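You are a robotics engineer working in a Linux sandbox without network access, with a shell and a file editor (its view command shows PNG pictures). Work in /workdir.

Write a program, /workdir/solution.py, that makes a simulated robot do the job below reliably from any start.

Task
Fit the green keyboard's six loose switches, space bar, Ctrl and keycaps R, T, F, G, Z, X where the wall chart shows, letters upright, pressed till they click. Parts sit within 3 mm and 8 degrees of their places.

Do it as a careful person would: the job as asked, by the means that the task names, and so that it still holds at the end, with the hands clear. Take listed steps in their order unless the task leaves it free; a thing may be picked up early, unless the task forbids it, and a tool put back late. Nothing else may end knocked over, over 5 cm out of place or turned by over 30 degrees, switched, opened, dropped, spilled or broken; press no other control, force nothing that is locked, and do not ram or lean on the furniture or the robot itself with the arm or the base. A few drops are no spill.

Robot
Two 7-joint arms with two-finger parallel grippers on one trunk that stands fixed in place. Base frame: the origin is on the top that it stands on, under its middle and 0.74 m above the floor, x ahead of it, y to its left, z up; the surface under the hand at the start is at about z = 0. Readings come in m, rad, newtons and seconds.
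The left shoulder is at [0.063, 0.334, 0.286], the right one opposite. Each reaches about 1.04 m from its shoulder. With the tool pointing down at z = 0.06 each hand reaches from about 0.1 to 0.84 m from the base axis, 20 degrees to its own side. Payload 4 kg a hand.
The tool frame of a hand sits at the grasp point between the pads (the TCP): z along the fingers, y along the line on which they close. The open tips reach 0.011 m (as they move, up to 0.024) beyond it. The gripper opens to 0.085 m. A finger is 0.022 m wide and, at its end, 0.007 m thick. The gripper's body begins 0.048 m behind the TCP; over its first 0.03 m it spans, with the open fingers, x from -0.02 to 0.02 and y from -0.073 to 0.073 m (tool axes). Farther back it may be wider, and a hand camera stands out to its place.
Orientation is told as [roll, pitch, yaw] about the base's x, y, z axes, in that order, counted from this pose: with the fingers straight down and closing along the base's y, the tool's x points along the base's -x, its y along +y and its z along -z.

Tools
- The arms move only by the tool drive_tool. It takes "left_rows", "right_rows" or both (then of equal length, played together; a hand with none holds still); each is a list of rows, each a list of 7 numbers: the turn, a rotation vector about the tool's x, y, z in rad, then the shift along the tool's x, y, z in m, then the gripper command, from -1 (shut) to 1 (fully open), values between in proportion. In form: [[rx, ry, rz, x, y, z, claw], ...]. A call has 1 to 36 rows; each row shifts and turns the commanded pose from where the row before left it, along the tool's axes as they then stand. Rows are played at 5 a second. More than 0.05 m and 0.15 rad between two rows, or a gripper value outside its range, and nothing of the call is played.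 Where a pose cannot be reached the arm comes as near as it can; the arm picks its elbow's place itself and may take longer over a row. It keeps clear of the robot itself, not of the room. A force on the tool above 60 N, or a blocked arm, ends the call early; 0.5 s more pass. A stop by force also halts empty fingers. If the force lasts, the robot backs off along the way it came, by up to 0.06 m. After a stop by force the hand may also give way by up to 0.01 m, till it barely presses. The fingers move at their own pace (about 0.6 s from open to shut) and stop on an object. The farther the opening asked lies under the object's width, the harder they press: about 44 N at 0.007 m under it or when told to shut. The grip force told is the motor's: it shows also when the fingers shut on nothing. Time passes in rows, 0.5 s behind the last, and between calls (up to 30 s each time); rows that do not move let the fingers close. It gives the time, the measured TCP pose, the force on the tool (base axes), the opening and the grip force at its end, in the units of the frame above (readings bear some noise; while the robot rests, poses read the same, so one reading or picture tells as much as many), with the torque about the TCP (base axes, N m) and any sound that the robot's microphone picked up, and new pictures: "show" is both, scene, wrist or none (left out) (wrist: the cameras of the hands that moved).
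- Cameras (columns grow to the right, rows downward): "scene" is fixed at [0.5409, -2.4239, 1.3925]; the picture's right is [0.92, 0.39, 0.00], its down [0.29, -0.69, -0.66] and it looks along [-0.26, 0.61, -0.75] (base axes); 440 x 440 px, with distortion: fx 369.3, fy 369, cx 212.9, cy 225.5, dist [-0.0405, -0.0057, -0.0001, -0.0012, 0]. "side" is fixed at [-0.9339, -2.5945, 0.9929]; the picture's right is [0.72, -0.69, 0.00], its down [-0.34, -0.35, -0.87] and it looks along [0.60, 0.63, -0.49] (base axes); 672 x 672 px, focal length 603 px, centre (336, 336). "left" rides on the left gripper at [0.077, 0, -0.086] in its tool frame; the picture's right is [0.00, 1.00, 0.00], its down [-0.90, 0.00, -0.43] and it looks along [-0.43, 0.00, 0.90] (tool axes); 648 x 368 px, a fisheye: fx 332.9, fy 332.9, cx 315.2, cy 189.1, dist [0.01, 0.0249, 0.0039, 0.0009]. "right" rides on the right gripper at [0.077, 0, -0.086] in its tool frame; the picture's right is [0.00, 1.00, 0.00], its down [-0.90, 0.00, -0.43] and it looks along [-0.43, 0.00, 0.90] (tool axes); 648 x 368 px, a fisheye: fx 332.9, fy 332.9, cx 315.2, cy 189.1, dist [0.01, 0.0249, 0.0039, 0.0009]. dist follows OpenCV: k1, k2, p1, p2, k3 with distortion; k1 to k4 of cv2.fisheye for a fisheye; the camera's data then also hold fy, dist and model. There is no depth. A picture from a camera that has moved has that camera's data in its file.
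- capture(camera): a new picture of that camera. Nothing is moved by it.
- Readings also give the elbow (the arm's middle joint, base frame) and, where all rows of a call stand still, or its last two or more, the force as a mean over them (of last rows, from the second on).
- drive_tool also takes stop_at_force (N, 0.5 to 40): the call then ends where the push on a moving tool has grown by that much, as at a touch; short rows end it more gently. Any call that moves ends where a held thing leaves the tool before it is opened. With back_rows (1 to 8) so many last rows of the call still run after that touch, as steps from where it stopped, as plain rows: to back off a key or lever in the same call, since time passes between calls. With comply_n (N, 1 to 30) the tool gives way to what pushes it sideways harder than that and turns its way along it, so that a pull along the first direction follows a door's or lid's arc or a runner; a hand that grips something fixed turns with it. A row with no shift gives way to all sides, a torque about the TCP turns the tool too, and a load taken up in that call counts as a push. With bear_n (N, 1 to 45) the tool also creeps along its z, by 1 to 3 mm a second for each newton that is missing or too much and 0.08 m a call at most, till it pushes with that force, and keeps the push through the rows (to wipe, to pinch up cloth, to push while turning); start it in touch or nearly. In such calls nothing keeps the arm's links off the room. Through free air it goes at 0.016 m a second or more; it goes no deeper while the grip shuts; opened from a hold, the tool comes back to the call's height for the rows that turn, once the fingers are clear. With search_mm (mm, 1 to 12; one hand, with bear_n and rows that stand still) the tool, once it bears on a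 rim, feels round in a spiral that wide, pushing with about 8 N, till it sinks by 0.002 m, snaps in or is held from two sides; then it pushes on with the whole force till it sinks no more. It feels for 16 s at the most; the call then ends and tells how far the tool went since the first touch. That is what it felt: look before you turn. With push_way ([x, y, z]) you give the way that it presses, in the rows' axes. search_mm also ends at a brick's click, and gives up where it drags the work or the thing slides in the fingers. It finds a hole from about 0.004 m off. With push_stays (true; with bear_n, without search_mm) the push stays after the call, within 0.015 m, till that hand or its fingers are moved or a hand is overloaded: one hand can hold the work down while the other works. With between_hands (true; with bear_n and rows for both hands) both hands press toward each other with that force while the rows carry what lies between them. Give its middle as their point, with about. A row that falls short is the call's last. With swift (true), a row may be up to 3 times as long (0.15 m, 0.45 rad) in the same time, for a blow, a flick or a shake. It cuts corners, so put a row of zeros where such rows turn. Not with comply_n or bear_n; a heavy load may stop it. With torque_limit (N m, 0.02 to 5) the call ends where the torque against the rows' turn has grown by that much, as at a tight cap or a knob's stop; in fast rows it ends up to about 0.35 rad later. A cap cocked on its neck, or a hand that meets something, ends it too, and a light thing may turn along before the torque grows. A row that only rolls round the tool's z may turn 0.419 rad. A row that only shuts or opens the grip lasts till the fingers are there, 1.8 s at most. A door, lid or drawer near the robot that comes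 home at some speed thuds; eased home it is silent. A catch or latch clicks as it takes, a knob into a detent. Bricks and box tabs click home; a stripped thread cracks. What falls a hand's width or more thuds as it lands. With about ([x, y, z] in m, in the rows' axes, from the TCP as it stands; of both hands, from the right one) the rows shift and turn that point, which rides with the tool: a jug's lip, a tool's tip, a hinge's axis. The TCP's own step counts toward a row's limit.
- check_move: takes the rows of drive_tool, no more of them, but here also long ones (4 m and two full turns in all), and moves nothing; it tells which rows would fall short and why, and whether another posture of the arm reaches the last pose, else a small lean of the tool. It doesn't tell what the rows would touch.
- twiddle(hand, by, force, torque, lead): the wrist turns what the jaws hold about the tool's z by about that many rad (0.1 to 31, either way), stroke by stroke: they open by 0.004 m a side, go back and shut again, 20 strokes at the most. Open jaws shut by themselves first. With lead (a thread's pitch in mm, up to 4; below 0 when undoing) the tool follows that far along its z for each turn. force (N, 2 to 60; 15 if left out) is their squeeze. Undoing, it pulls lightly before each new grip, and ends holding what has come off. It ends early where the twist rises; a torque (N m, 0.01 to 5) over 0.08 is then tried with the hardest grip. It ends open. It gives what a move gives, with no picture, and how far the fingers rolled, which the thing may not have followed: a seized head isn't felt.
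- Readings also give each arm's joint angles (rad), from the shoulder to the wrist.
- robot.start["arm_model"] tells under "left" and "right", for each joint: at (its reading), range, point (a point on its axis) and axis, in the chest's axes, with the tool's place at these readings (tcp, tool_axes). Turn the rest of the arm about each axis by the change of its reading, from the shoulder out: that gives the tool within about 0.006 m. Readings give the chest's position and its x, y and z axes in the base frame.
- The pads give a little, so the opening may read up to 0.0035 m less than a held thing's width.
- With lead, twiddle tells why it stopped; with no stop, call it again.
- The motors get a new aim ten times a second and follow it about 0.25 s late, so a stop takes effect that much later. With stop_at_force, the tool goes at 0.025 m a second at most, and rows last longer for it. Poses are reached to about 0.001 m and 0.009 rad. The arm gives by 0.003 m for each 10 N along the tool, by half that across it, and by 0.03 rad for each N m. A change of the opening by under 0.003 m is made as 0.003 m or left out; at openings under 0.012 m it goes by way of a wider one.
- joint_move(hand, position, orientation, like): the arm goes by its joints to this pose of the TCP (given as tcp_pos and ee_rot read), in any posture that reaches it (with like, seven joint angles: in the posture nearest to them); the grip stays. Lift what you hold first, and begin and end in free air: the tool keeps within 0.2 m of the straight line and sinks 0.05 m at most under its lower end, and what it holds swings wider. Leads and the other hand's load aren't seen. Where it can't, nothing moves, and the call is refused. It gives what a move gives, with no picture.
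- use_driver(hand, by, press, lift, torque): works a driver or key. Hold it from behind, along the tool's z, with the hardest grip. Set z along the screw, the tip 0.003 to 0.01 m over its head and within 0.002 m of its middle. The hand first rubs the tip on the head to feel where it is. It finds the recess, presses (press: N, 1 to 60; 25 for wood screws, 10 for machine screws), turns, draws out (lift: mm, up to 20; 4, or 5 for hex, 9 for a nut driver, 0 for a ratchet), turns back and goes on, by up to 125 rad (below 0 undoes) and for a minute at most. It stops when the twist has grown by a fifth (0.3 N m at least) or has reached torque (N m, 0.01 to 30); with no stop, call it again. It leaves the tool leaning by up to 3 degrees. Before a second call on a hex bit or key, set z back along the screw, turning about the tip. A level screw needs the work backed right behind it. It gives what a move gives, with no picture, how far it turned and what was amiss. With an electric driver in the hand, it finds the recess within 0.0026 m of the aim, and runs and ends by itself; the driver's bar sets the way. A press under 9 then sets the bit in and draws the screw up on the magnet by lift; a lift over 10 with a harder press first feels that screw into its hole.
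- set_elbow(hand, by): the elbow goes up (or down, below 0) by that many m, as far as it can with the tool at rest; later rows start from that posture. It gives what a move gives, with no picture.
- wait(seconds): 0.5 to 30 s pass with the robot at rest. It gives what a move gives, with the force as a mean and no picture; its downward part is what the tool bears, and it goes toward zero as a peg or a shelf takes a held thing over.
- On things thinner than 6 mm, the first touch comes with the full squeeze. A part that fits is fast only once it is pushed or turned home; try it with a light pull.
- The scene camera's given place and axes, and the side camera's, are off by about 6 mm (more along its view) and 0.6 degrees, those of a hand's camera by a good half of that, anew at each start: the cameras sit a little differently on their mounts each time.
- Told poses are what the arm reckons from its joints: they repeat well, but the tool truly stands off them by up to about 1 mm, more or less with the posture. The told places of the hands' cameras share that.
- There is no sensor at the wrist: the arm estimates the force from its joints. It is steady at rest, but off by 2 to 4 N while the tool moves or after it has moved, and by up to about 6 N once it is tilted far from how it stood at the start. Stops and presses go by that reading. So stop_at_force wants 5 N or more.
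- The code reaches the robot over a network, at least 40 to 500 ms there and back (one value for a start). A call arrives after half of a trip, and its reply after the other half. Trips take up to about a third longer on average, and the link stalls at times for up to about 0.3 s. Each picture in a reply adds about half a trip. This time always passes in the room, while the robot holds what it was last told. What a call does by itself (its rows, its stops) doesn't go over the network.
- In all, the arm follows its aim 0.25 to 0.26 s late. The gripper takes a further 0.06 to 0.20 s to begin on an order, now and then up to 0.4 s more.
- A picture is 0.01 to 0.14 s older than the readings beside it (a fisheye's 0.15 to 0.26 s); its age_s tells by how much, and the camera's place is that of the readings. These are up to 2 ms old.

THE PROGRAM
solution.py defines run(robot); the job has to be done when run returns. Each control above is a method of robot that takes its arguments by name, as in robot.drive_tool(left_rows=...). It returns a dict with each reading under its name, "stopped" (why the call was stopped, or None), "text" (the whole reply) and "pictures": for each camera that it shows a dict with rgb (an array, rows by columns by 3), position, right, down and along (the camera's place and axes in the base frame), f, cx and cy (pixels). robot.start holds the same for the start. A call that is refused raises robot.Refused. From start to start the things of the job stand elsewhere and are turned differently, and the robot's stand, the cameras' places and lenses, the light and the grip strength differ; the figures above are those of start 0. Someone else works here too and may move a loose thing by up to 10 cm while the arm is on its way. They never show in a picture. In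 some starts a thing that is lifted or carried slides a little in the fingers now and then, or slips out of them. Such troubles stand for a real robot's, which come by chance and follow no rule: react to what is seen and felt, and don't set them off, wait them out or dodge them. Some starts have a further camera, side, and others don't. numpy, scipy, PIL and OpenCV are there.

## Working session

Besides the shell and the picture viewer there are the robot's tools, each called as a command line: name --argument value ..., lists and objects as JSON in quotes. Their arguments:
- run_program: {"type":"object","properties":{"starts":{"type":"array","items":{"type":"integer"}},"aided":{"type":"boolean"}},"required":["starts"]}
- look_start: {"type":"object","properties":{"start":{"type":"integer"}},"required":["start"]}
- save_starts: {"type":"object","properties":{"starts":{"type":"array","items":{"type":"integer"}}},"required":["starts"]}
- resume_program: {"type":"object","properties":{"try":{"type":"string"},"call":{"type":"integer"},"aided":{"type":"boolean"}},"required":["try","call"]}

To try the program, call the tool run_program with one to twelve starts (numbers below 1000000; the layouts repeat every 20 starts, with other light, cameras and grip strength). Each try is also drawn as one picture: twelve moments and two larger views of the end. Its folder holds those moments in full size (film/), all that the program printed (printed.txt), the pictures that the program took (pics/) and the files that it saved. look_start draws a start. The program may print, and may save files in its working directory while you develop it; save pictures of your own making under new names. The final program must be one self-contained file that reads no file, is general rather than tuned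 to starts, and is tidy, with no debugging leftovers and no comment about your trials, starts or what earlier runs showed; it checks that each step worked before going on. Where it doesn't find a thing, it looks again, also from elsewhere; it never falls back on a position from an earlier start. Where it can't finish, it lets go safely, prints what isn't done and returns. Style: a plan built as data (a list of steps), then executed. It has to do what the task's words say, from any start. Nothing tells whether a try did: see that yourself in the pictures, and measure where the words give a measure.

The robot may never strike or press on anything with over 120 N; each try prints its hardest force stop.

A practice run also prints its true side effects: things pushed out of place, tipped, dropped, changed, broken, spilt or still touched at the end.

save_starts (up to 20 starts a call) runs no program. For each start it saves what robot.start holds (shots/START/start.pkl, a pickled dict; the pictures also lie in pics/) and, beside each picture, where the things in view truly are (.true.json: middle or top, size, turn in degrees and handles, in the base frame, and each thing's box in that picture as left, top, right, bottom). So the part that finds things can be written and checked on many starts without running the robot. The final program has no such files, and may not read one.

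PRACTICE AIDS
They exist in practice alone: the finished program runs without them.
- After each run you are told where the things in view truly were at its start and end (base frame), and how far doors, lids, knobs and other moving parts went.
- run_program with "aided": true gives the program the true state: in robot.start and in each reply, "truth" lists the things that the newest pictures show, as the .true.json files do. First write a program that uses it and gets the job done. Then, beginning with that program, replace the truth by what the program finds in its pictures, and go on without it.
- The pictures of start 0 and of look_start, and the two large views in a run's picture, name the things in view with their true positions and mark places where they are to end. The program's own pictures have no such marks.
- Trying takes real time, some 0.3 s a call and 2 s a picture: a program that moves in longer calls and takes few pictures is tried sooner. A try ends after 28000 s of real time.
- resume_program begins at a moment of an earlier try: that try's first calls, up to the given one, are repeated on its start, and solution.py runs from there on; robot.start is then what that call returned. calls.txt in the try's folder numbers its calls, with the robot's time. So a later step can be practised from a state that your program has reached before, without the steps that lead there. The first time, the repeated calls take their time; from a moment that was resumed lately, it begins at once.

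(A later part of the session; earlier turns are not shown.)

```bash
cd /workdir && wc -l src/*.py && cat mk.sh && cat src/a_core.py
```

```text
   310 src/a_core.py
   237 src/b_keyboard.py
   297 src/c_parts.py
    55 src/d_chart.py
   172 src/e_grasps.py
    93 src/e_strays.py
     1 src/ex.py
    32 src/ex_drop.py
    49 src/ex_scan.py
    31 src/exlib.py
   764 src/f_job.py
    57 src/g_plan.py
  2098 total
if [ "$1" = final ]; then cat src/[a-h]_*.py | grep -v '# dbg$' > solution.py
else cat src/[a-h]_*.py src/exlib.py src/${1:-ex}.py > solution.py; fi
python -c "import solution"
"""Fit the loose switches and keycaps to the keyboard as the wall chart shows.

The right hand does the work and its camera does the measuring; the left hand is
parked.  Lengths are in metres and angles in radians, in the robot's base frame.
"""
from contextlib import suppress
from dataclasses import dataclass, field, replace
from itertools import cycle, product
from typing import Callable

import cv2
import numpy as np
from scipy import ndimage
from scipy.optimize import least_squares
from scipy.spatial.transform import Rotation

MM = 0.001
UP = np.array([0.0, 0.0, 1.0])
DOWN = np.diag([-1.0, 1.0, -1.0])
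TIP = 24 * MM                                # fingertips beyond the TCP, jaws nearly shut
WRIST = 0.334                                # from the wrist to the fingertips
SHOULDER = np.array([0.063, -0.334, 0.286])  # the right one
REACH = (0.258, 0.715)                       # of the wrist from the shoulder, with the elbow free of its stops
OPEN_PLACE = np.array([0.42, -0.18, 0.1])    # where the right hand can turn every way
SAFE_HEIGHT = 50 * MM                        # of the fingertips; whatever they hold clears the keycaps
CAMERA_MOUNT = np.array([0.077, 0.0, -0.086])
CAMERA_AXES = Rotation.from_rotvec([0, -0.4445, 0]).as_matrix() @ np.array(
    [[0.0, -1.0, 0.0], [1.0, 0.0, 0.0], [0.0, 0.0, 1.0]])


class Trouble(Exception):
    """A step did not work out."""


class Missing(Trouble):
    """A part has been sought everywhere in vain."""


def spin(yaw):
    c, s = np.cos(yaw), np.sin(yaw)
    return np.array([[c, -s, 0.0], [s, c, 0.0], [0.0, 0.0, 1.0]])


def attitude(yaw=0.0, pitch=0.0, roll=0.0):
    """Tool axes for an orientation as the robot tells it."""
    return Rotation.from_euler("xyz", [roll, pitch, yaw]).as_matrix() @ DOWN


def full_turn(turn):
    """[yaw, lean, roll] of a turn that may be given as a yaw alone."""
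    return np.array([turn, 0.0, 0.0] if np.isscalar(turn) else turn, float)


def wrap(angle, period=2 * np.pi):
    return (angle + period / 2) % period - period / 2


def at_height(point, z):
    return np.array([point[0], point[1], z])


def apart(a, b):
    """Distance of two points as seen from above."""
    return float(np.hypot(a[0] - b[0], a[1] - b[1]))


def bearing(point):
    """Direction of a point from the right shoulder."""
    return float(np.arctan2(*(point - SHOULDER)[1::-1]))


def wrist_allows(point, yaw):
    """Whether the right wrist has that yaw in its range at a point."""
    return -5.7 < yaw - bearing(point) < -0.3


def stretch(tip, turn=0.0):
    """How far the right wrist is from its shoulder in a pose."""
    return np.linalg.norm(tip - WRIST * attitude(*full_turn(turn))[:, 2] - SHOULDER)


def within_reach(tip, turn):
    """Whether the right arm can stretch, fold and twist for a pose, with its camera clear of the left arm's foot."""
    axes = attitude(*full_turn(turn))
    return (REACH[0] < stretch(tip, turn) < REACH[1] and wrist_allows(tip - WRIST * axes[:, 2], full_turn(turn)[0])
            and apart(tip + axes @ CAMERA_MOUNT, SHOULDER * [1, -1, 1]) > 0.085)


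# ---------------------------------------------------------------- pictures

class View:
    """A picture of a hand's fisheye camera, with the camera's pose."""

    GRIPPER = np.array([[262, 208], [364, 208], [398, 262], [470, 300], [535, 368],
                        [90, 368], [155, 300], [228, 262]], np.int32)

    def __init__(self, picture, mount_error=np.zeros(6)):
        self.picture = picture
        self.rgb = picture["rgb"].astype(np.float32)
        axes = np.column_stack([picture["right"], picture["down"], picture["along"]])
        self.told_axes = Rotation.from_matrix(axes).as_matrix()
        self.told_place = np.array(picture["position"])
        self.tool_axes = self.told_axes @ CAMERA_AXES.T
        self.tcp = self.told_place - self.tool_axes @ CAMERA_MOUNT
        self.tip = self.tcp + TIP * self.tool_axes[:, 2]
        self.yaw = np.arctan2(-self.tool_axes[0, 1], self.tool_axes[1, 1])
        self.free = np.zeros(self.rgb.shape[:2], np.uint8)
        self.free[3:-3, 3:-3] = 1
        cv2.fillPoly(self.free, [self.GRIPPER], 0)
        self.correct(mount_error)

    def correct(self, mount_error):
        self.axes = self.told_axes @ Rotation.from_rotvec(mount_error[3:]).as_matrix()
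        self.place = self.told_place + self.told_axes @ mount_error[:3]
        return self

    def project(self, points):
        pic, k = self.picture, self.picture["dist"]
        local = (points - self.place) @ self.axes
        radius = np.hypot(local[..., 0], local[..., 1]) + 1e-12
        angle = np.arctan2(radius, local[..., 2])
        a2 = angle * angle
        scale = angle * (1 + a2 * (k[0] + a2 * (k[1] + a2 * (k[2] + a2 * k[3])))) / radius
        return np.stack([pic["f"] * local[..., 0] * scale + pic["cx"],
                         pic["fy"] * local[..., 1] * scale + pic["cy"]], -1)

    def on_level(self, point, z):
        """The point at height z that is seen in line with the given one."""
        ray = point - self.place
        return self.place + ray * (z - self.place[2]) / ray[..., 2:]

    def sample(self, points):
        """Colours at a 2-D array of points."""
        pixels = self.project(points).astype(np.float32)
        return np.maximum(cv2.remap(self.rgb, pixels, None, cv2.INTER_CUBIC), 0)

    def shows(self, points):
        """Which points lie in the picture and clear of the gripper."""
        pixels = np.rint(self.project(points)).astype(int)
        rows, columns = self.free.shape
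        return self.free[np.clip(pixels[..., 1], 0, rows - 1),
                         np.clip(pixels[..., 0], 0, columns - 1)] > 0


def patch(centre, yaw, half_width, half_height, step):
    """Grid of points on a level plane; the yaw's direction is up in it."""
    across, along = (np.arange(-round(h / step), round(h / step) + 1) * step
                     for h in (half_width, half_height))
    axes = spin(yaw)
    return centre - across[None, :, None] * axes[:, 1] - along[:, None, None] * axes[:, 0]


# ---------------------------------------------------------------- motion

class Arm:
    """Moves one hand's fingertips to absolute poses: a point and [yaw, lean, roll]."""

    def __init__(self, robot, side):
        self.robot, self.side = robot, side
        self.mount_error = np.zeros(6)
        self.claw, self.turn = 1.0, np.zeros(3)
        self.heard = ""
        self.reply = robot.start
        self.offset, self.looks = np.zeros(3), 0      # from the told TCP to the camera's idea of it
        self.resync()

    def read(self, name):
        return np.array(self.reply[f"{self.side}_{name}"])

    @property
    def axes(self):
        return attitude(*self.read("ee_rot")[::-1])

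    @property
    def tip(self):
        """Where the fingertips are, in the frame of the camera's told poses."""
        return self.read("tcp_pos") + self.offset + TIP * self.axes[:, 2]

    @property
    def opening(self):
        return float(self.read("opening"))

    def resync(self):
        """Take the measured pose as the commanded one."""
        self.aim, self.trim = self.tip, np.zeros(3)
        self.turn = self.turn + wrap(self.read("ee_rot")[::-1] - self.turn)

    def row(self, start, end):
        before, after = attitude(*start[3:]), attitude(*end[3:])
        turn = Rotation.from_matrix(before.T @ after).as_rotvec()
        shift = before.T @ (end[:3] - start[:3] - TIP * (after - before)[:, 2])
        return [*map(float, turn), *map(float, shift), self.claw]

    def rows(self, tip, turn=None, step=0.04):
        """Rows that take the fingertips along a straight line; a turn may be a yaw alone."""
        start = np.array([*self.aim, *self.turn])
        self.aim, self.turn = tip + self.trim, self.turn if turn is None else full_turn(turn)
        way = np.array([*self.aim, *self.turn]) - start
        count = int(np.ceil(max(np.linalg.norm(way[:3]) / step, np.linalg.norm(way[3:]) / 0.13, 1e-6)))
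        return [self.row(start + way * k / count, start + way * (k + 1) / count) for k in range(count)]

    def call(self, control, **arguments):
        try:
            self.reply = control(**arguments)
        except self.robot.Refused as refusal:
            self.resync()
            raise Trouble(f"a move was refused: {refusal}") from None
        self.heard += " ".join(line for line in self.reply["text"].splitlines() if line.startswith("heard"))
        trace(self)  # dbg
        if self.reply["stopped"] or "out of reach" in self.reply["text"]:
            self.resync()
            raise Trouble(f"the {self.side} arm stopped: {self.reply['stopped'] or 'a pose is out of its reach'}")

    def play(self, rows, rest=1, **options):
        rows = rows + [[0.0] * 6 + [self.claw]] * rest
        for first in range(0, len(rows), 36):
            self.call(self.robot.drive_tool, **{self.side + "_rows": rows[first:first + 36]},
                      **(options if first + 36 >= len(rows) else {}))

    def move(self, tip, turn=None, step=0.04, rest=1):
        self.play(self.rows(tip, turn, step), rest)

    def set_jaws(self, width):
        """Ask for an opening; the next rows carry the order."""
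        self.claw = float(np.clip(width / 0.0425 - 1, -1, 1))

    def jaws(self, width, rest=3):
        self.set_jaws(width)
        self.play([], rest)

    def settle(self, tip, turn=None, tolerance=0.25 * MM, tries=4):
        """Move to a point in free air and take out what the joints' friction leaves."""
        self.move(tip, turn, step=0.01)
        for _ in range(tries):
            error = tip - self.tip
            if np.linalg.norm(error) < tolerance:
                break
            self.trim = np.clip(self.trim + 0.7 * error, -1.5 * MM, 1.5 * MM)
            self.move(tip)

    def lower_to(self, tip):
        """Creep down to a point without overshooting it; tells whether it is reached."""
        self.move(tip + 0.6 * MM * UP, step=1.5 * MM)
        for _ in range(5):
            short = self.tip[2] - tip[2]
            if short < 0.15 * MM:
                break
            self.move(self.aim - self.trim - min(short, 0.5 * MM) * UP)
        return self.tip[2] < tip[2] + 0.7 * MM

    def feel_down(self, lowest):
        """From rest in free air, go down in small steps until the fingertips stop following."""
        lag = self.tip[2] - self.aim[2]
        for _ in range(20):
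            if self.tip[2] < lowest + 0.4 * MM:
                break
            self.move(self.aim - self.trim - min(self.tip[2] - lowest, 1.8 * MM) * UP)
            if self.tip[2] - self.aim[2] > lag + 1.6 * MM:
                return self.move(at_height(self.aim - self.trim, self.tip[2] - lag - self.trim[2] + 0.3 * MM))

    def squeeze(self):
        """Shut the jaws in small steps until they hold something; tells whether that is as thick as a part."""
        for width in np.arange(self.opening - 3.5 * MM, 5 * MM, -3.5 * MM):
            self.jaws(width, 2)
            if self.grips():
                self.jaws(self.opening - 3 * MM, 2)
                break
        return self.grips() and self.opening > 8 * MM

    def grips(self):
        """Whether the jaws are kept open by something between them."""
        return self.read("grip_force") > 8 and self.opening > (self.claw + 1) * 0.0425 + 0.8 * MM

    def travel(self, tip, turn, height=SAFE_HEIGHT):
        """Rows that go up, across at a safe height and down; round about, if the straight way is out of reach."""
        self.trim = np.zeros(3)
        rows = self.rows(at_height(self.aim, height), step=0.015) if self.aim[2] < height - MM else []
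        over, turn = at_height(tip, max(height, tip[2])), full_turn(turn)
        way = np.linspace([*self.aim, *self.turn], [*over, *turn], 12)
        reached = [within_reach(pose[:3], pose[3:]) for pose in way]
        if reached[0] and reached[-1] and not all(reached):
            note('  detour', mm(self.aim), mm(over), self.turn.round(2), turn.round(2))  # dbg
            rows += self.rows(at_height(self.aim, max(self.aim[2], SAFE_HEIGHT)), step=0.015)
            for step in (self.turn, self.turn[0], turn[0], turn):
                rows += self.rows(OPEN_PLACE, step, 0.03)
            rows += self.rows(at_height(over, max(over[2], SAFE_HEIGHT)), step=0.03)
        rows += self.rows(over, turn, 0.03)
        return rows + (self.rows(tip, step=0.015) if tip[2] < height else [])

    def look(self, rows=()):
        """Play rows that end in free air, and take a picture."""
        self.play(list(rows), 2, show="wrist")
        view = View(self.reply["pictures"][self.side], self.mount_error)
        self.looks += 1
        change = (view.tcp - self.read("tcp_pos") - self.offset) / self.looks
        self.offset, self.aim = self.offset + change, self.aim + change
        twist = wrap(self.read("ee_rot")[::-1] - self.turn)
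        if np.linalg.norm(twist) > 0.012:
            note('off turn', twist.round(3))  # dbg
            self.turn = self.turn + 0.6 * twist
        if np.linalg.norm(self.aim - self.tip) > 2 * MM:
            self.aim, self.trim = self.tip, np.zeros(3)
        return view

    def keep_elbow_up(self):
        if self.read("elbow")[2] < 0.43 and stretch(self.tip) < 0.66:
            note('elbow', self.read("elbow"))  # dbg
            self.move(at_height(self.aim, max(self.aim[2], SAFE_HEIGHT + 0.02)), step=0.015)
            self.call(self.robot.set_elbow, hand=self.side, by=0.15)
            note('elbow', self.read("elbow"), mm(self.aim - self.tip))  # dbg
```

```bash
cd /workdir && cat src/e_grasps.py
```

```text
# ---------------------------------------------------------------- grasps

PAD_HALF = 11 * MM
# A finger's underside: how far out from the pad's face, how far up from the tip.
FINGER = np.array([(0, 0), (3.6, 0), (7.3, 0), (7.3, 3), (7.3, 6), (10, 6), (13, 6), (13, 12)]) * MM
JAW_PLAY = 1.8 * MM
CAGE_DEPTH = 1.8 * MM
ENOUGH_ROOM = 0.8 * MM                       # between the fingers and anything else
LEANS = (-0.45, 0.85)                        # most that the hand leans near the table, to the camera's side and back


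@dataclass
class Box:
    """Something that the fingers have to keep clear of."""
    top: np.ndarray
    yaw: float
    half: tuple

    def clearance(self, points):
        own = (points - self.top) @ spin(self.yaw)
        return np.maximum((np.abs(own[..., :2]) - self.half).max(-1), own[..., 2] + 0.7 * MM)

    def covers(self, points, margin=MM):
        return np.all(np.abs((points - self.top) @ spin(self.yaw))[..., :2] < np.add(self.half, margin), -1)


def part_box(part):
    stem = (STEM - HOUSING) * UP if part.kind in COLOURS else 0
    return [Box(part.top, part.yaw, SHAPES[part.kind].foot), Box(part.top + stem, part.yaw, (2 * MM, 2 * MM))]


def tray_boxes(tray):
    """A tray's floor and its four walls."""
    length, width = SHAPES["tray"].foot
    wall = 2 * MM
    return [Box(at_height(tray.top, TRAY_FLOOR), tray.yaw, (length, width))] + [
        Box(tray.top + spin(tray.yaw) @ np.multiply(side, shift), tray.yaw, half) for side in (-1, 1)
        for shift, half in (([length + wall, 0, 0], (wall, width + 2 * wall)),
                            ([0, width + wall, 0], (length + 2 * wall, wall)))]


def facing_wall(tray, point):
    """The way from a tray's middle to the wall that faces a point."""
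    length, width = SHAPES["tray"].top
    walls = np.array([[length, 0, 0], [-length, 0, 0], [0, width, 0], [0, -width, 0]]) @ spin(tray.yaw).T
    return max(walls, key=lambda wall: (point - tray.top - wall) @ wall / np.linalg.norm(wall))


def keyboard_boxes(keyboard, point, reach=0.06):
    """The keyboard's plate and rim, and what is fitted to it near a point."""
    def box(place, height, half):
        return Box(keyboard.to_base(at_height(place, height)), keyboard.yaw, half)

    middle, half = (RIM_OUTER + RIM_INNER) / 2, (RIM_OUTER - RIM_INNER) / 2
    boxes = [box((0, 0), 0, RIM_OUTER)]
    for side in (-1, 1):
        boxes += [box((side * middle[0], 0), RIM, (half[0], RIM_OUTER[1])),
                  box((0, side * middle[1]), RIM, (RIM_OUTER[0], half[1]))]
    for name in set(KEYS) - keyboard.sockets:
        if name in keyboard.caps:
            boxes.append(box(KEYS[name], CAP_TOP, SHAPES.get(name, KEYCAP).foot))
        elif apart(keyboard.key(name), point) < reach:
            boxes += [box(KEYS[name], HOUSING, SWITCH.foot), box(KEYS[name], STEM, (2 * MM, 2 * MM))]
    return boxes


def ground(points, boxes, margin=MM):
    """Height of the highest box under each point; 0 is the table."""
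    height = np.zeros(points.shape[:-1])
    for box in boxes:
        height = np.maximum(height, box.covers(points, margin) * box.top[2])
    return height


@dataclass
class Grasp:
    tip: np.ndarray
    turn: np.ndarray
    top: np.ndarray                          # of the part
    width: float                             # of the part between the jaws
    opening: float                           # on the way in

    def clearance(self, boxes):
        own = np.array([[x, side * (self.opening / 2 + out), -up] for x in np.linspace(-PAD_HALF, PAD_HALF, 11)
                        for side in (-1, 1) for out, up in FINGER])
        points = self.tip + own @ attitude(*self.turn).T
        return min((box.clearance(points).min() for box in boxes), default=1.0)


def width_across(part, yaw):
    """The part's width between jaws at a yaw that is square to it."""
    return 2 * SHAPES[part.kind].foot[int(abs(np.cos(yaw - part.yaw)) > 0.7)]


def rolled_grasp(part, yaw, roll, depth, offset):
    """A grasp from above with the higher finger `depth` down the part's side."""
    width, axes = width_across(part, yaw), attitude(yaw, 0, roll)
    rise = width * abs(np.sin(roll))
    slant = (depth + rise) * np.tan(roll)
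    tip = part.top + axes @ [offset, -slant / 2, depth + rise / 2]
    opening = width * np.cos(roll) + abs(slant) + 2 * JAW_PLAY
    return Grasp(tip, np.array([yaw, 0, roll]), part.top, width, opening)


def plan_grasp(part, yaws, boxes):
    """The best grasp on an upright part from straight above; each yaw comes with a cost."""
    options = []
    for (yaw, cost), depth, offset in product(yaws, SHAPES[part.kind].grip, np.array([0, 2.5, -2.5, 5, -5]) * MM):
        grasp = rolled_grasp(part, yaw, 0.0, depth, offset)
        room = min(grasp.clearance(boxes), 1.2 * MM)
        options.append((room > ENOUGH_ROOM, (4 * room + 0.8 * depth - 0.15 * abs(offset)) / MM - cost, grasp))
    return max(options, key=lambda option: option[:2])[2]


def plan_drag(part, yaws, boxes, square):
    """Poses that cage a part by its top edges and draw it clear of a wall, turning it to the yaw `square`."""
    def room(grasp, most=1.2 * MM):
        return min(grasp.clearance(boxes), most) / MM

    turn, options = wrap(square - part.yaw, np.pi / 2), []
    for (yaw, cost), side in product(yaws, (-1, 1)):
        fit, roll, offset = max(
            (4 * room(rolled_grasp(part, yaw, roll, CAGE_DEPTH, offset)) - 0.15 * abs(offset) / MM - 3 * abs(roll),
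             roll, offset) for roll in side * np.array([0, 0.07, 0.12, 0.17]) for offset in np.arange(-4, 5) * 2.5 * MM)
        for way in np.arange(4, 15, 2) * MM:
            moved = replace(part, top=part.top - side * way * spin(yaw + turn)[:, 1], yaw=part.yaw + turn)
            poses = [rolled_grasp(part, yaw, roll, CAGE_DEPTH, offset),
                     rolled_grasp(moved, yaw + turn, roll, CAGE_DEPTH, offset)]
            gain = room(rolled_grasp(moved, yaw + turn, 0.0, SHAPES[part.kind].grip[1], 0), 2.2 * MM)
            options.append((fit + room(poses[1]) + 2 * gain - 0.5 * cost - 0.05 * way / MM, poses))
    return max(options, key=lambda option: option[0])[1]


def leaned_tip(point, yaw, lean):
    """Where the fingertips go to take a part off the table with the hand leaning about the closing line."""
    side = np.sign(lean)
    corner = at_height(point, 1.8 * MM) + side * 4 * MM * spin(yaw)[:, 0]
    return corner + side * PAD_HALF * attitude(yaw, lean)[:, 0]


def plan_fetch(part, least_lean):
    """The least leaning grasp that the arm can reach on a part very near its shoulder or very far from it."""
    quarters = (1, 3) if part.kind == "Space" else range(4)
    yaws = [wrap(part.yaw + quarter * np.pi / 2) - turns for quarter in quarters for turns in (0, 2 * np.pi)]
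    for lean, yaw in product(sorted(np.linspace(*LEANS, 28), key=abs), yaws):
        tip, turn, width = leaned_tip(part.top, yaw, lean), np.array([yaw, lean, 0]), width_across(part, yaw)
        if least_lean < abs(lean) and within_reach(tip, turn):
            return Grasp(tip, turn, part.top, width, width + 12 * MM)
    raise Trouble(f"the {part.kind} is out of reach")


def plan_salvage(lump, boxes, favoured):
    """A wide grasp from above on a part that lies anyhow, as deep as its surroundings allow."""
    options = []
    for askew in np.arange(-5 * np.pi / 2, np.pi, np.pi / 12):
        yaw, width = lump.yaw + askew, 2 * np.abs([np.sin(askew), np.cos(askew)]) @ lump.half
        if width > 34 * MM or not within_reach(lump.top, yaw):
            continue
        cost = 5 * MM * abs(wrap(askew, np.pi / 2)) + 0.5 * MM * abs(yaw - favoured)
        for spare, offset in product(np.array([6, 10, 16]) * MM, np.arange(-9, 10, 3) * MM):
            middle, half = lump.top + offset * spin(yaw)[:, 0], (width + spare) / 2
            swept = patch(middle, yaw, half + FINGER[:, 0].max(), PAD_HALF, MM)
            out = np.abs((swept - middle) @ spin(yaw)[:, 1])
            under = ground(swept, boxes) - np.where(out > half + 7.3 * MM, 6 * MM, 0)
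            lowest = under[out > width / 2 - 2 * MM].max() + 1.2 * MM
            merit = min(lump.top[2] - lowest, 8 * MM) + 0.2 * spare - 0.25 * abs(offset) - cost
            options.append((merit, Grasp(at_height(middle, lowest), full_turn(yaw), lump.top, width, width + spare)))
    if not options:
        raise Trouble("the part lies out of reach")
    return max(options, key=lambda option: option[0])[1]
```

```bash
cd /workdir && sed -n 1,400p src/f_job.py
```

```text
# ---------------------------------------------------------------- the job

CHART_POSES = ((0.44, 0.06, 0.39), (0.44, -0.06, 0.42), (0.44, 0.18, 0.36), (0.36, 0.06, 0.44))
TABLE_PLACES = ((0.41, -0.2), (0.25, -0.2))  # of the fingertips, to see the table to the right of the keyboard
SURVEYS = ((*TABLE_PLACES, (0.25, 0.17), (0.41, 0.17)),
           ((0.45, 0.08), (0.33, 0.22), (0.2, 0.1), (0.33, 0.0), (0.21, -0.12), (0.34, -0.22), (0.47, -0.12)))
SURVEY_HEIGHT, SCAN_HEIGHT = 0.16, 0.1
EMPTY_SOCKETS = np.array([0, -0.09, 0])      # their middle, in the keyboard's frame
# Over the empty sockets: the fingertips' place, and their yaw.
CALIBRATION_POSES = (((0.04, -0.03, 0.08), 0), ((0, 0, 0.03), 0.5), ((0, 0, 0.03), -0.8),
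                     ((0, 0, 0.03), -2.0), ((0, 0, 0.03), -3.0))
OVERHEAD = np.array([55 * MM, 0, 0])         # from a point to the fingertips, with the camera above the point
# From there to the places from which a fallen part is sought; wider than the hand's shadow.
SWEEP = np.array([(-10, -70, 0), (-50, -45, 0), (-10, -15, 0), (-50, 15, 0), (-10, 45, 0), (-50, 70, 0)]) * MM
# Where the shut fingers press, in mm from a key's middle, to stay off its neighbours.
PRESS_ASIDE = {"Home": (0, 1), "R": (2, 0), "T": (2, 0), "F": (-2, 0), "G": (-2, 0), "Z": (-2, 0), "X": (0, -2)}
TAPS = 16
ROLLS = 8


def face_of(kind):
    return "switch" if kind in COLOURS else kind


def viewpoint(point, facing, lowest):
    """The fingertips' place and yaw that bring the camera above a point; None if the arm cannot."""
    for height, yaw in product(lowest + np.array([0, 0.03, 0.07, 0.13]), facing - np.array([0, 0.6, 1.2, 1.8])):
        tip = at_height(point + spin(yaw) @ OVERHEAD, height)
        if within_reach(tip, yaw) and tip[0] > 0.17:
            return tip, yaw
    return None


@dataclass
class Hold:
    """A part in the jaws: its pose relative to the hand."""
    kind: str
    top: np.ndarray
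    yaw: float


@dataclass(eq=False)
class Errand:
    """A part that is to go onto a key, and how far it has come."""
    kind: str
    key: str
    tries: int = 0
    presses: int = 0
    lifted: bool = False
    placed: bool = False
    place: np.ndarray = None                 # where it was last, while it is not known to stand upright
    groped: list = field(default_factory=list)        # places at which it was believed to have fallen
    quarters: list = field(default_factory=list)      # turns of the hand that it has been grasped with

    def __str__(self):
        return f"{self.kind} switch on {self.key}" if self.kind in COLOURS else f"{self.key} keycap"


class Job:
    def __init__(self, robot):
        self.robot, self.arm = robot, Arm(robot, "right")
        self.keyboard = Keyboard()
        self.chart, self.tints = {}, None
        self.loose, self.trays = [], []      # parts that stand upright on the table or in a tray; the trays
        self.tray_leeway = 42 * MM           # by how much a tray may still be slid
        self.errand = None
        self.taken_at = None                 # the grasp with which the jaws took what they hold
        self.hold = None
        self.surveys = cycle(SURVEYS)

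    # ------------------------------------------------------------ getting ready

    def park_left_hand(self):
        left = Arm(self.robot, "left")
        left.set_jaws(0)
        yaw = 1.0 + 0.4 * left.read("joint angles")[6]
        left.play(left.rows(np.array([0.3, left.tip[1], 0.33])) + left.rows(np.array([0.2, 0.6, 0.33]), yaw))

    def read_chart(self):
        self.arm.set_jaws(0)
        for place in CHART_POSES:
            self.chart = read_chart(self.arm.look(self.arm.rows(np.array(place), (0, -1.4, 0))), self.keyboard.sockets)
            if self.chart:
                return
        raise Trouble("the wall chart is not made out")

    def survey(self, places):
        self.arm.set_jaws(0)
        return [self.arm.look(self.arm.travel(at_height(place, SURVEY_HEIGHT), 0, SURVEY_HEIGHT)) for place in places]

    def find_keyboard(self, views, setbacks=(0,)):
        """Find the keyboard in some views, then look at it from above; gives that view.

        The camera is moved along its axis by the one of the setbacks that fits best.
        """
        arm, keyboard = self.arm, self.keyboard
        _, centre, yaw = keyboard.match(views, np.array([0.3, 0.05, 0]), 0.25, np.arange(-0.6, 0.61, 0.06))
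        view = arm.look(arm.travel(centre + spin(yaw) @ [0.03, 0, 0.13], yaw))
        fits = [(*keyboard.match([view.correct(error)], centre, 0.05, yaw + np.arange(-5, 6) * 0.02), error)
                for error in arm.mount_error - np.outer(setbacks, np.eye(6)[2])]
        score, centre, yaw, error = max(fits, key=lambda fit: fit[0])
        note('kb', score, mm(centre), yaw, mm(error))  # dbg
        if score < 0.13:
            raise Trouble("the keyboard is not found")
        keyboard.centre, keyboard.yaw, arm.mount_error = centre, yaw, error
        return view.correct(error)

    def study_table(self):
        """Find the keyboard, calibrate the camera on it, and note the loose parts and their trays."""
        arm, keyboard = self.arm, self.keyboard
        overview = self.survey(next(self.surveys))
        self.tints = table_tints(overview)
        views = [self.find_keyboard(overview, np.arange(-12, 13, 4) * MM)]
        views += [arm.look(arm.rows(keyboard.to_base(EMPTY_SOCKETS + place), keyboard.yaw + yaw))
                  for place, yaw in CALIBRATION_POSES]
        if max(keyboard.match([view], keyboard.centre, 10 * MM, [keyboard.yaw])[0] for view in views[-2:]) < 0.14:
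            raise Trouble("the keyboard is no longer where it was")
        plate = keyboard.to_base(EMPTY_SOCKETS + 9 * MM * UP)
        arm.play(arm.travel(plate, keyboard.yaw, plate[2] + 0.02))
        height = self.touch(at_height(plate, PLATE))
        if abs(height - PLATE) > 1.9 * MM:
            raise Trouble("the keyboard's plate is not felt where it was seen")
        keyboard.centre = at_height(keyboard.centre, height)
        arm.mount_error = calibrate(views, keyboard, arm.mount_error)
        note('cal', mm(arm.mount_error), mm(keyboard.centre, 2), keyboard.yaw); np.save('cal.npy', [*arm.mount_error, *keyboard.centre, keyboard.yaw])  # dbg
        self.note_parts([view.correct(arm.mount_error) for view in overview])
        for part, view in product(self.loose, overview):
            known = any(apart(part.top, tray.top) < 0.06 for tray in self.trays)
            if not known and part.kind not in ("Space", "Ctrl") and view.shows(part.top):
                self.note_tray(view, part.top)
        note('trays', [mm(t.top, 0) for t in self.trays])  # dbg

    # ------------------------------------------------------------ finding parts

    def note_parts(self, views):
        seen = []
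        for view in views:
            seen += spot_small_parts(view, 14 * MM, lambda point: not self.keyboard.covers(point), self.tints)
            seen += spot_green_parts(view, KEYCAP.height, self.keyboard, self.tints)
        self.loose = []
        for part in sorted(seen, key=lambda part: -part.score):
            if all(apart(part.top, other.top) > 9 * MM for other in self.loose):
                self.loose.append(part)
        self.loose.sort(key=lambda part: np.linalg.norm(part.top))
        note('loose', ' '.join(part.kind for part in self.loose))  # dbg

    def note_tray(self, view, point):
        tray = find_tray(view, point)
        if tray:
            self.trays = [tray] + [other for other in self.trays if apart(other.top, tray.top) > 0.11]
        return tray

    def look_down_on(self, point, facing=0.0, lowest=SAFE_HEIGHT):
        """A close view with the camera above a point."""
        pose = viewpoint(point, facing, lowest)
        if not pose:
            raise Trouble("the camera cannot be brought over the part")
        self.arm.set_jaws(9 * MM)
        return self.arm.look(self.arm.travel(*pose, pose[0][2]))

    def look_at(self, part):
        """The space bar only fits into a close view when it lies about crosswise in it."""
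        facing = wrap(part.yaw + 1, np.pi) - 1
        return self.look_down_on(part.top, facing if part.kind == "Space" and facing < -0.7 else 0.0)

    def recognise(self, view, part, reach, within=0.6):
        """The same part in another view, or None."""
        if part.kind == "Space":
            found = fit_outline(view, part, greenness, (reach, 2 * MM, 1.5 * MM))
        else:
            found = identify(view, part.top, [face_of(part.kind)], reach, part.yaw, within)
        return found if is_sure(found) else None

    def is_upright(self, view, part):
        """Whether a recognised part is the right way up; a keycap's underside looks much like its face.

        A bevel does not show in the hand's shadow, hence the second view.
        """
        if part.kind in COLOURS or not self.errand.lifted or shows_bevel(view, part):
            return True
        view = self.look_down_on(part.top, view.yaw - 1.5)
        part = self.recognise(view, part, 3 * MM)
        return bool(part) and shows_bevel(view, part)

    def upright_part(self, view, guess):
        """The part that stands upright about where one is guessed, be it of another kind; else None."""
        part = self.recognise(view, guess, 7 * MM, np.pi)
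        if not part and guess.kind != "Space":
            others = (identify(view, guess.top, faces, 7 * MM) for faces in (LETTERS, ["switch"]))
            part = next(filter(is_sure, others), None)
        note('  upright?', mm(guess.top), part and (part.kind, round(part.score, 2)), T(self, guess.top))  # dbg
        return part if part and self.is_upright(view, part) else None

    def note_part(self, part):
        """A part is known to stand upright; it is the first of its kind to be taken."""
        self.loose = [part] + [other for other in self.loose if apart(other.top, part.top) > 9 * MM]
        if part.kind == self.errand.kind:
            self.errand.place = None

    def find(self, kind):
        """Look closely at a loose part of a kind, searching the table anew if need be; gives it and the view."""
        for attempt in range(4):
            if attempt == 3:
                self.retrieve(15)
            elif attempt:
                self.note_parts(self.survey(next(self.surveys)))
            alike = [part for part in self.loose if face_of(part.kind) == face_of(kind)]
            for guess in sorted(alike, key=lambda part: part.kind != kind):
                view = self.look_at(guess)
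                part = self.recognise(view, guess, 8 * MM)
                note(' seen', guess.kind, part and (part.kind, round(part.score, 2)))  # dbg
                self.loose = [other for other in self.loose if other is not guess]
                if part and self.is_upright(view, part):
                    self.note_part(part)
                    if part.kind == kind:
                        return part, view
                elif guess.kind == kind:
                    self.errand.place = guess.top
        raise Missing(f"no loose {kind} is to be seen")

    def tray_at(self, point, margin=0.0):
        return next((tray for tray in self.trays
                     if Box(tray.top, tray.yaw, SHAPES["tray"].top).covers(point, margin)), None)

    def surroundings(self, view, point):
        """Boxes for what is under and near a point, and the yaw of the tray or keyboard there."""
        tray = None if self.keyboard.covers(point) else self.note_tray(view, point)
        if not tray and self.tray_at(point, 25 * MM):
            self.note_tray(view, self.tray_at(point, 25 * MM).top)
        near = spot_small_parts(view, 14 * MM, lambda other: 9 * MM < apart(other, point) < 0.06
                                and not self.keyboard.covers(other), self.tints)
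        near += [part for part in self.loose if part.kind in ("Space", "Ctrl") and 9 * MM < apart(part.top, point)]
        boxes = [box for other in near for box in part_box(other)] + [Box(0 * UP, 0, (9, 9))]
        boxes += [box for other in self.trays if apart(other.top, point) < 0.11 for box in tray_boxes(other)]
        if self.keyboard.covers(point, 0.04):
            boxes += keyboard_boxes(self.keyboard, point)
        return boxes, (tray or self.keyboard).yaw

    def bare_spot(self, kind, near, suits):
        """A place on the table with room for a part and the fingers around it."""
        views = self.survey(TABLE_PLACES)
        points = patch(np.array([0.32, -0.18, 0]), 0, 0.27, 0.19, 2 * MM)
        radii = np.array([72, 66] if kind == "Space" else [60, 40]) * MM
        for picky, radius in product((True, False), radii):
            for spot in sorted(bare_spots(views, points, radius, self.tints), key=lambda spot: apart(spot, near)):
                if apart(spot, SHOULDER) > 0.28 and (suits(spot) or not picky):
                    return spot
        raise Trouble("there is no bare place on the table")

    # ------------------------------------------------------------ picking up

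    def grasp_yaws(self, part):
        """Yaws of the hand that suit both the part and its key, with costs; one that was tried costs more."""
        quarters = {"Space": (-1, 1, -3), "Ctrl": (-1, -2, 0, -3)}.get(part.kind, (0, -1, -2, -3))
        key, yaws = self.keyboard.key(self.errand.key), []
        for quarter in quarters:
            turn = quarter * np.pi / 2
            if within_reach(key, self.keyboard.yaw + turn) or part.kind == "Space":
                cost = 1.5 * len(yaws) + 2.5 * self.errand.quarters.count(quarter % 4)
                yaws += [(yaw, cost) for yaw in wrap(part.yaw + turn) - np.array([0, 2 * np.pi])
                         if wrist_allows(part.top, yaw)]
        if not yaws:
            raise Trouble(f"the wrist cannot turn to the {part.kind}")
        return sorted(yaws, key=lambda option: option[1])[:3]

    def touch(self, top):
        """Feel for the height of a top with the fingertips."""
        self.arm.move(top + 2.5 * MM * UP, step=0.01, rest=0)
        self.arm.move(top - 2.5 * MM * UP, step=2 * MM)
        return self.arm.tip[2]

    def pick_up(self):
        """Take the errand's part, after bringing it within reach and making room for the fingers."""
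        kind = self.errand.kind
        for _ in range(5):
            part, view = self.find(kind)
            if not within_reach(part.top, bearing(part.top) - np.pi):
                tray = self.note_tray(view, part.top)
                self.draw_nearer(tray) if tray else self.fetch(part)
                continue
            boxes, square = self.surroundings(view, part.top)
            part.top = view.on_level(part.top, ground(part.top, boxes) + SHAPES[kind].height)
            if kind in COLOURS:
                part.yaw = square + wrap(part.yaw - square, np.pi / 2)
            grasp = plan_grasp(part, self.grasp_yaws(part), boxes)
            if grasp.clearance(boxes) > ENOUGH_ROOM:
                note(' pick', kind, 'turn', np.degrees(grasp.turn[0] - part.yaw).round(), 'clear', mm(grasp.clearance(boxes)), mm(grasp.tip - part.top))  # dbg
                return self.take(part, grasp)
            entry, end = plan_drag(part, self.grasp_yaws(part), boxes, square)
            note(' drag', kind, 'turn', np.degrees(entry.turn - [part.yaw, 0, 0]).round(), 'clear', mm([grasp.clearance(boxes), entry.clearance(boxes), end.clearance(boxes)]), mm(entry.tip - part.top), mm(end.top - entry.top))  # dbg
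            if entry.clearance(boxes) > -0.5 * MM and end.clearance(boxes) > 0:
                self.draw_clear(part, entry, end)
            else:
                self.take_over(part)
                self.note_part(self.salvage(Lump(kind, part.top, part.yaw, half=SHAPES[kind].foot), boxes))
        raise Trouble(f"the fingers find no room around the {kind}")

    def take_over(self, part):
        """From here on the part may be moved."""
        self.loose = [other for other in self.loose if other is not part]
        self.errand.place = part.top

    def go_in(self, part, pose):
        """Look at a part and touch it, then let the fingers down its sides; gives how far it is off the plan."""
        arm, yaw = self.arm, pose.turn[0]
        self.errand.quarters.append(round((yaw - part.yaw) / (np.pi / 2)) % 4)
        view = arm.look(arm.travel(part.top + 30 * MM * UP, yaw))
        again = self.recognise(view, part, 3 * MM) if part.kind != "Space" else part
        if not again:
            raise Trouble(f"the {part.kind} is no longer where it was")
        self.take_over(part)
        along = spin(yaw)[:, 0]
        height = self.touch(again.top + (pose.tip - part.top) @ along * along)
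        if abs(height - part.top[2]) > 1.9 * MM:
            note(' felt', mm(height - part.top[2]))  # dbg
            raise Trouble(f"the {part.kind} is not felt where it was seen")
        shift = (view.on_level(again.top, height) if part.kind != "Space" else at_height(part.top, height)) - part.top
        start = pose.tip + shift - (pose.top[2] - pose.tip[2] + 3 * MM) * attitude(*pose.turn)[:, 2]
        arm.move(start + 2 * MM * UP, rest=0)
        arm.set_jaws(pose.opening)
        arm.move(start + 2 * MM * UP, pose.turn, rest=2)
        arm.settle(start)
        clear = arm.lower_to(pose.tip + shift)
        note('  in', mm(shift), mm(arm.axes.T @ (arm.tip - pose.tip - shift)), arm.read("contact_force")[2])  # dbg
        if not clear:
            raise Trouble("something is in the fingers' way")
        return shift

    def take(self, part, grasp):
        """Squeeze a part and lift it a little; checks that it is between the jaws."""
        arm = self.arm
        shift = self.go_in(part, grasp)
        grasp = replace(grasp, tip=grasp.tip + shift, top=grasp.top + shift)
        arm.jaws(grasp.opening - 3 * MM, 2)
        arm.jaws(grasp.width - 3 * MM, 3)
        note('  shut', mm(arm.axes.T @ (arm.tip - grasp.tip)), mm(arm.opening), arm.read("grip_force"))  # dbg
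        if abs(arm.opening - grasp.width) > 1.5 * MM or not arm.grips():
            raise Trouble("the jaws did not close on the part")
        self.taken_at, self.errand.lifted, self.errand.placed = grasp, True, False
        self.hold = Hold(part.kind, arm.axes.T @ (grasp.top - arm.tip), part.yaw - grasp.turn[0])
        arm.move(grasp.tip + 8 * MM * UP, step=4 * MM, rest=0)

    def draw_clear(self, part, entry, end):
        """Cage a part by its top edges and slide it away from a wall."""
        arm = self.arm
        shift = self.go_in(part, entry)
        if arm.tip[2] > entry.tip[2] + shift[2] + 0.2 * MM:      # resting on the wall, the fingers would drag it along
            resting = arm.tip[2]
            arm.move(entry.tip + shift + 3 * MM * UP)
            arm.lower_to(at_height(entry.tip + shift, resting + 0.3 * MM))
            note('  eased', mm(arm.tip[2] - resting))  # dbg
        arm.jaws(entry.opening - 3 * MM, 2)
        over = at_height(end.tip + shift, arm.aim[2] - arm.trim[2])
        arm.move(over, end.turn, step=MM)
        arm.jaws(entry.opening + MM)
        arm.move(over + 12 * MM * UP, step=4 * MM, rest=0)
        self.note_part(replace(part, top=(part.top + 3 * end.top) / 4, yaw=part.yaw + end.turn[0] - entry.turn[0]))

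    # ------------------------------------------------------------ moving parts about on the table

    def grab(self, grasp, height=SAFE_HEIGHT):
        """Take hold of something whose place and width are only roughly known, and lift it a little."""
        arm = self.arm
        arm.set_jaws(grasp.opening)
        above = at_height(grasp.tip, max(grasp.tip[2], grasp.top[2]) + 10 * MM)
        arm.play(arm.travel(above, grasp.turn, max(height, above[2])), 0)
        arm.settle(above, tolerance=0.6 * MM)
        arm.feel_down(grasp.tip[2])
        held = arm.squeeze()
        note('  grab', mm(arm.tip - grasp.tip), np.degrees(grasp.turn).round(), mm(grasp.opening), mm(arm.opening), held)  # dbg
        if not held:
            raise Trouble("the jaws closed on nothing")
        self.taken_at, self.errand.lifted, self.errand.placed = replace(grasp, tip=arm.tip), True, False
        arm.move(arm.aim + 6 * MM * UP, step=4 * MM, rest=0)

    def set_down(self, tip, turn, height=SAFE_HEIGHT):
        """Let what the jaws hold down until it rests; `tip` is as low as the fingertips may go."""
        arm = self.arm
        above = at_height(tip, min(height, tip[2] + 16 * MM))
        arm.play(arm.travel(above, turn, height), 0)
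        arm.settle(above, tolerance=MM)
        arm.feel_down(tip[2])
        note('  down', mm(arm.tip - tip), arm.grips())  # dbg
        self.let_go(5 * MM)

    def let_go(self, spare=4 * MM):
        self.errand.place, self.taken_at = self.arm.tip, None
        self.arm.jaws(self.arm.opening + spare)
        self.arm.move(self.arm.aim + 12 * MM * UP, step=5 * MM, rest=0)

    def slide_tray(self, tray, wall, way):
        """Slide a tray by one of its walls, outward or (below 0) inward."""
        arm, outward = self.arm, wall / np.linalg.norm(wall)
        tip = tray.top + wall - 1.5 * MM * outward - 3.2 * MM * UP
        yaw = wrap(np.arctan2(outward[1], outward[0]), np.pi) - np.pi / 2
        arm.set_jaws(10 * MM)
        arm.play(arm.travel(tip + 8 * MM * UP, yaw), 0)
        arm.settle(tip + 6 * MM * UP, tolerance=0.6 * MM)
```

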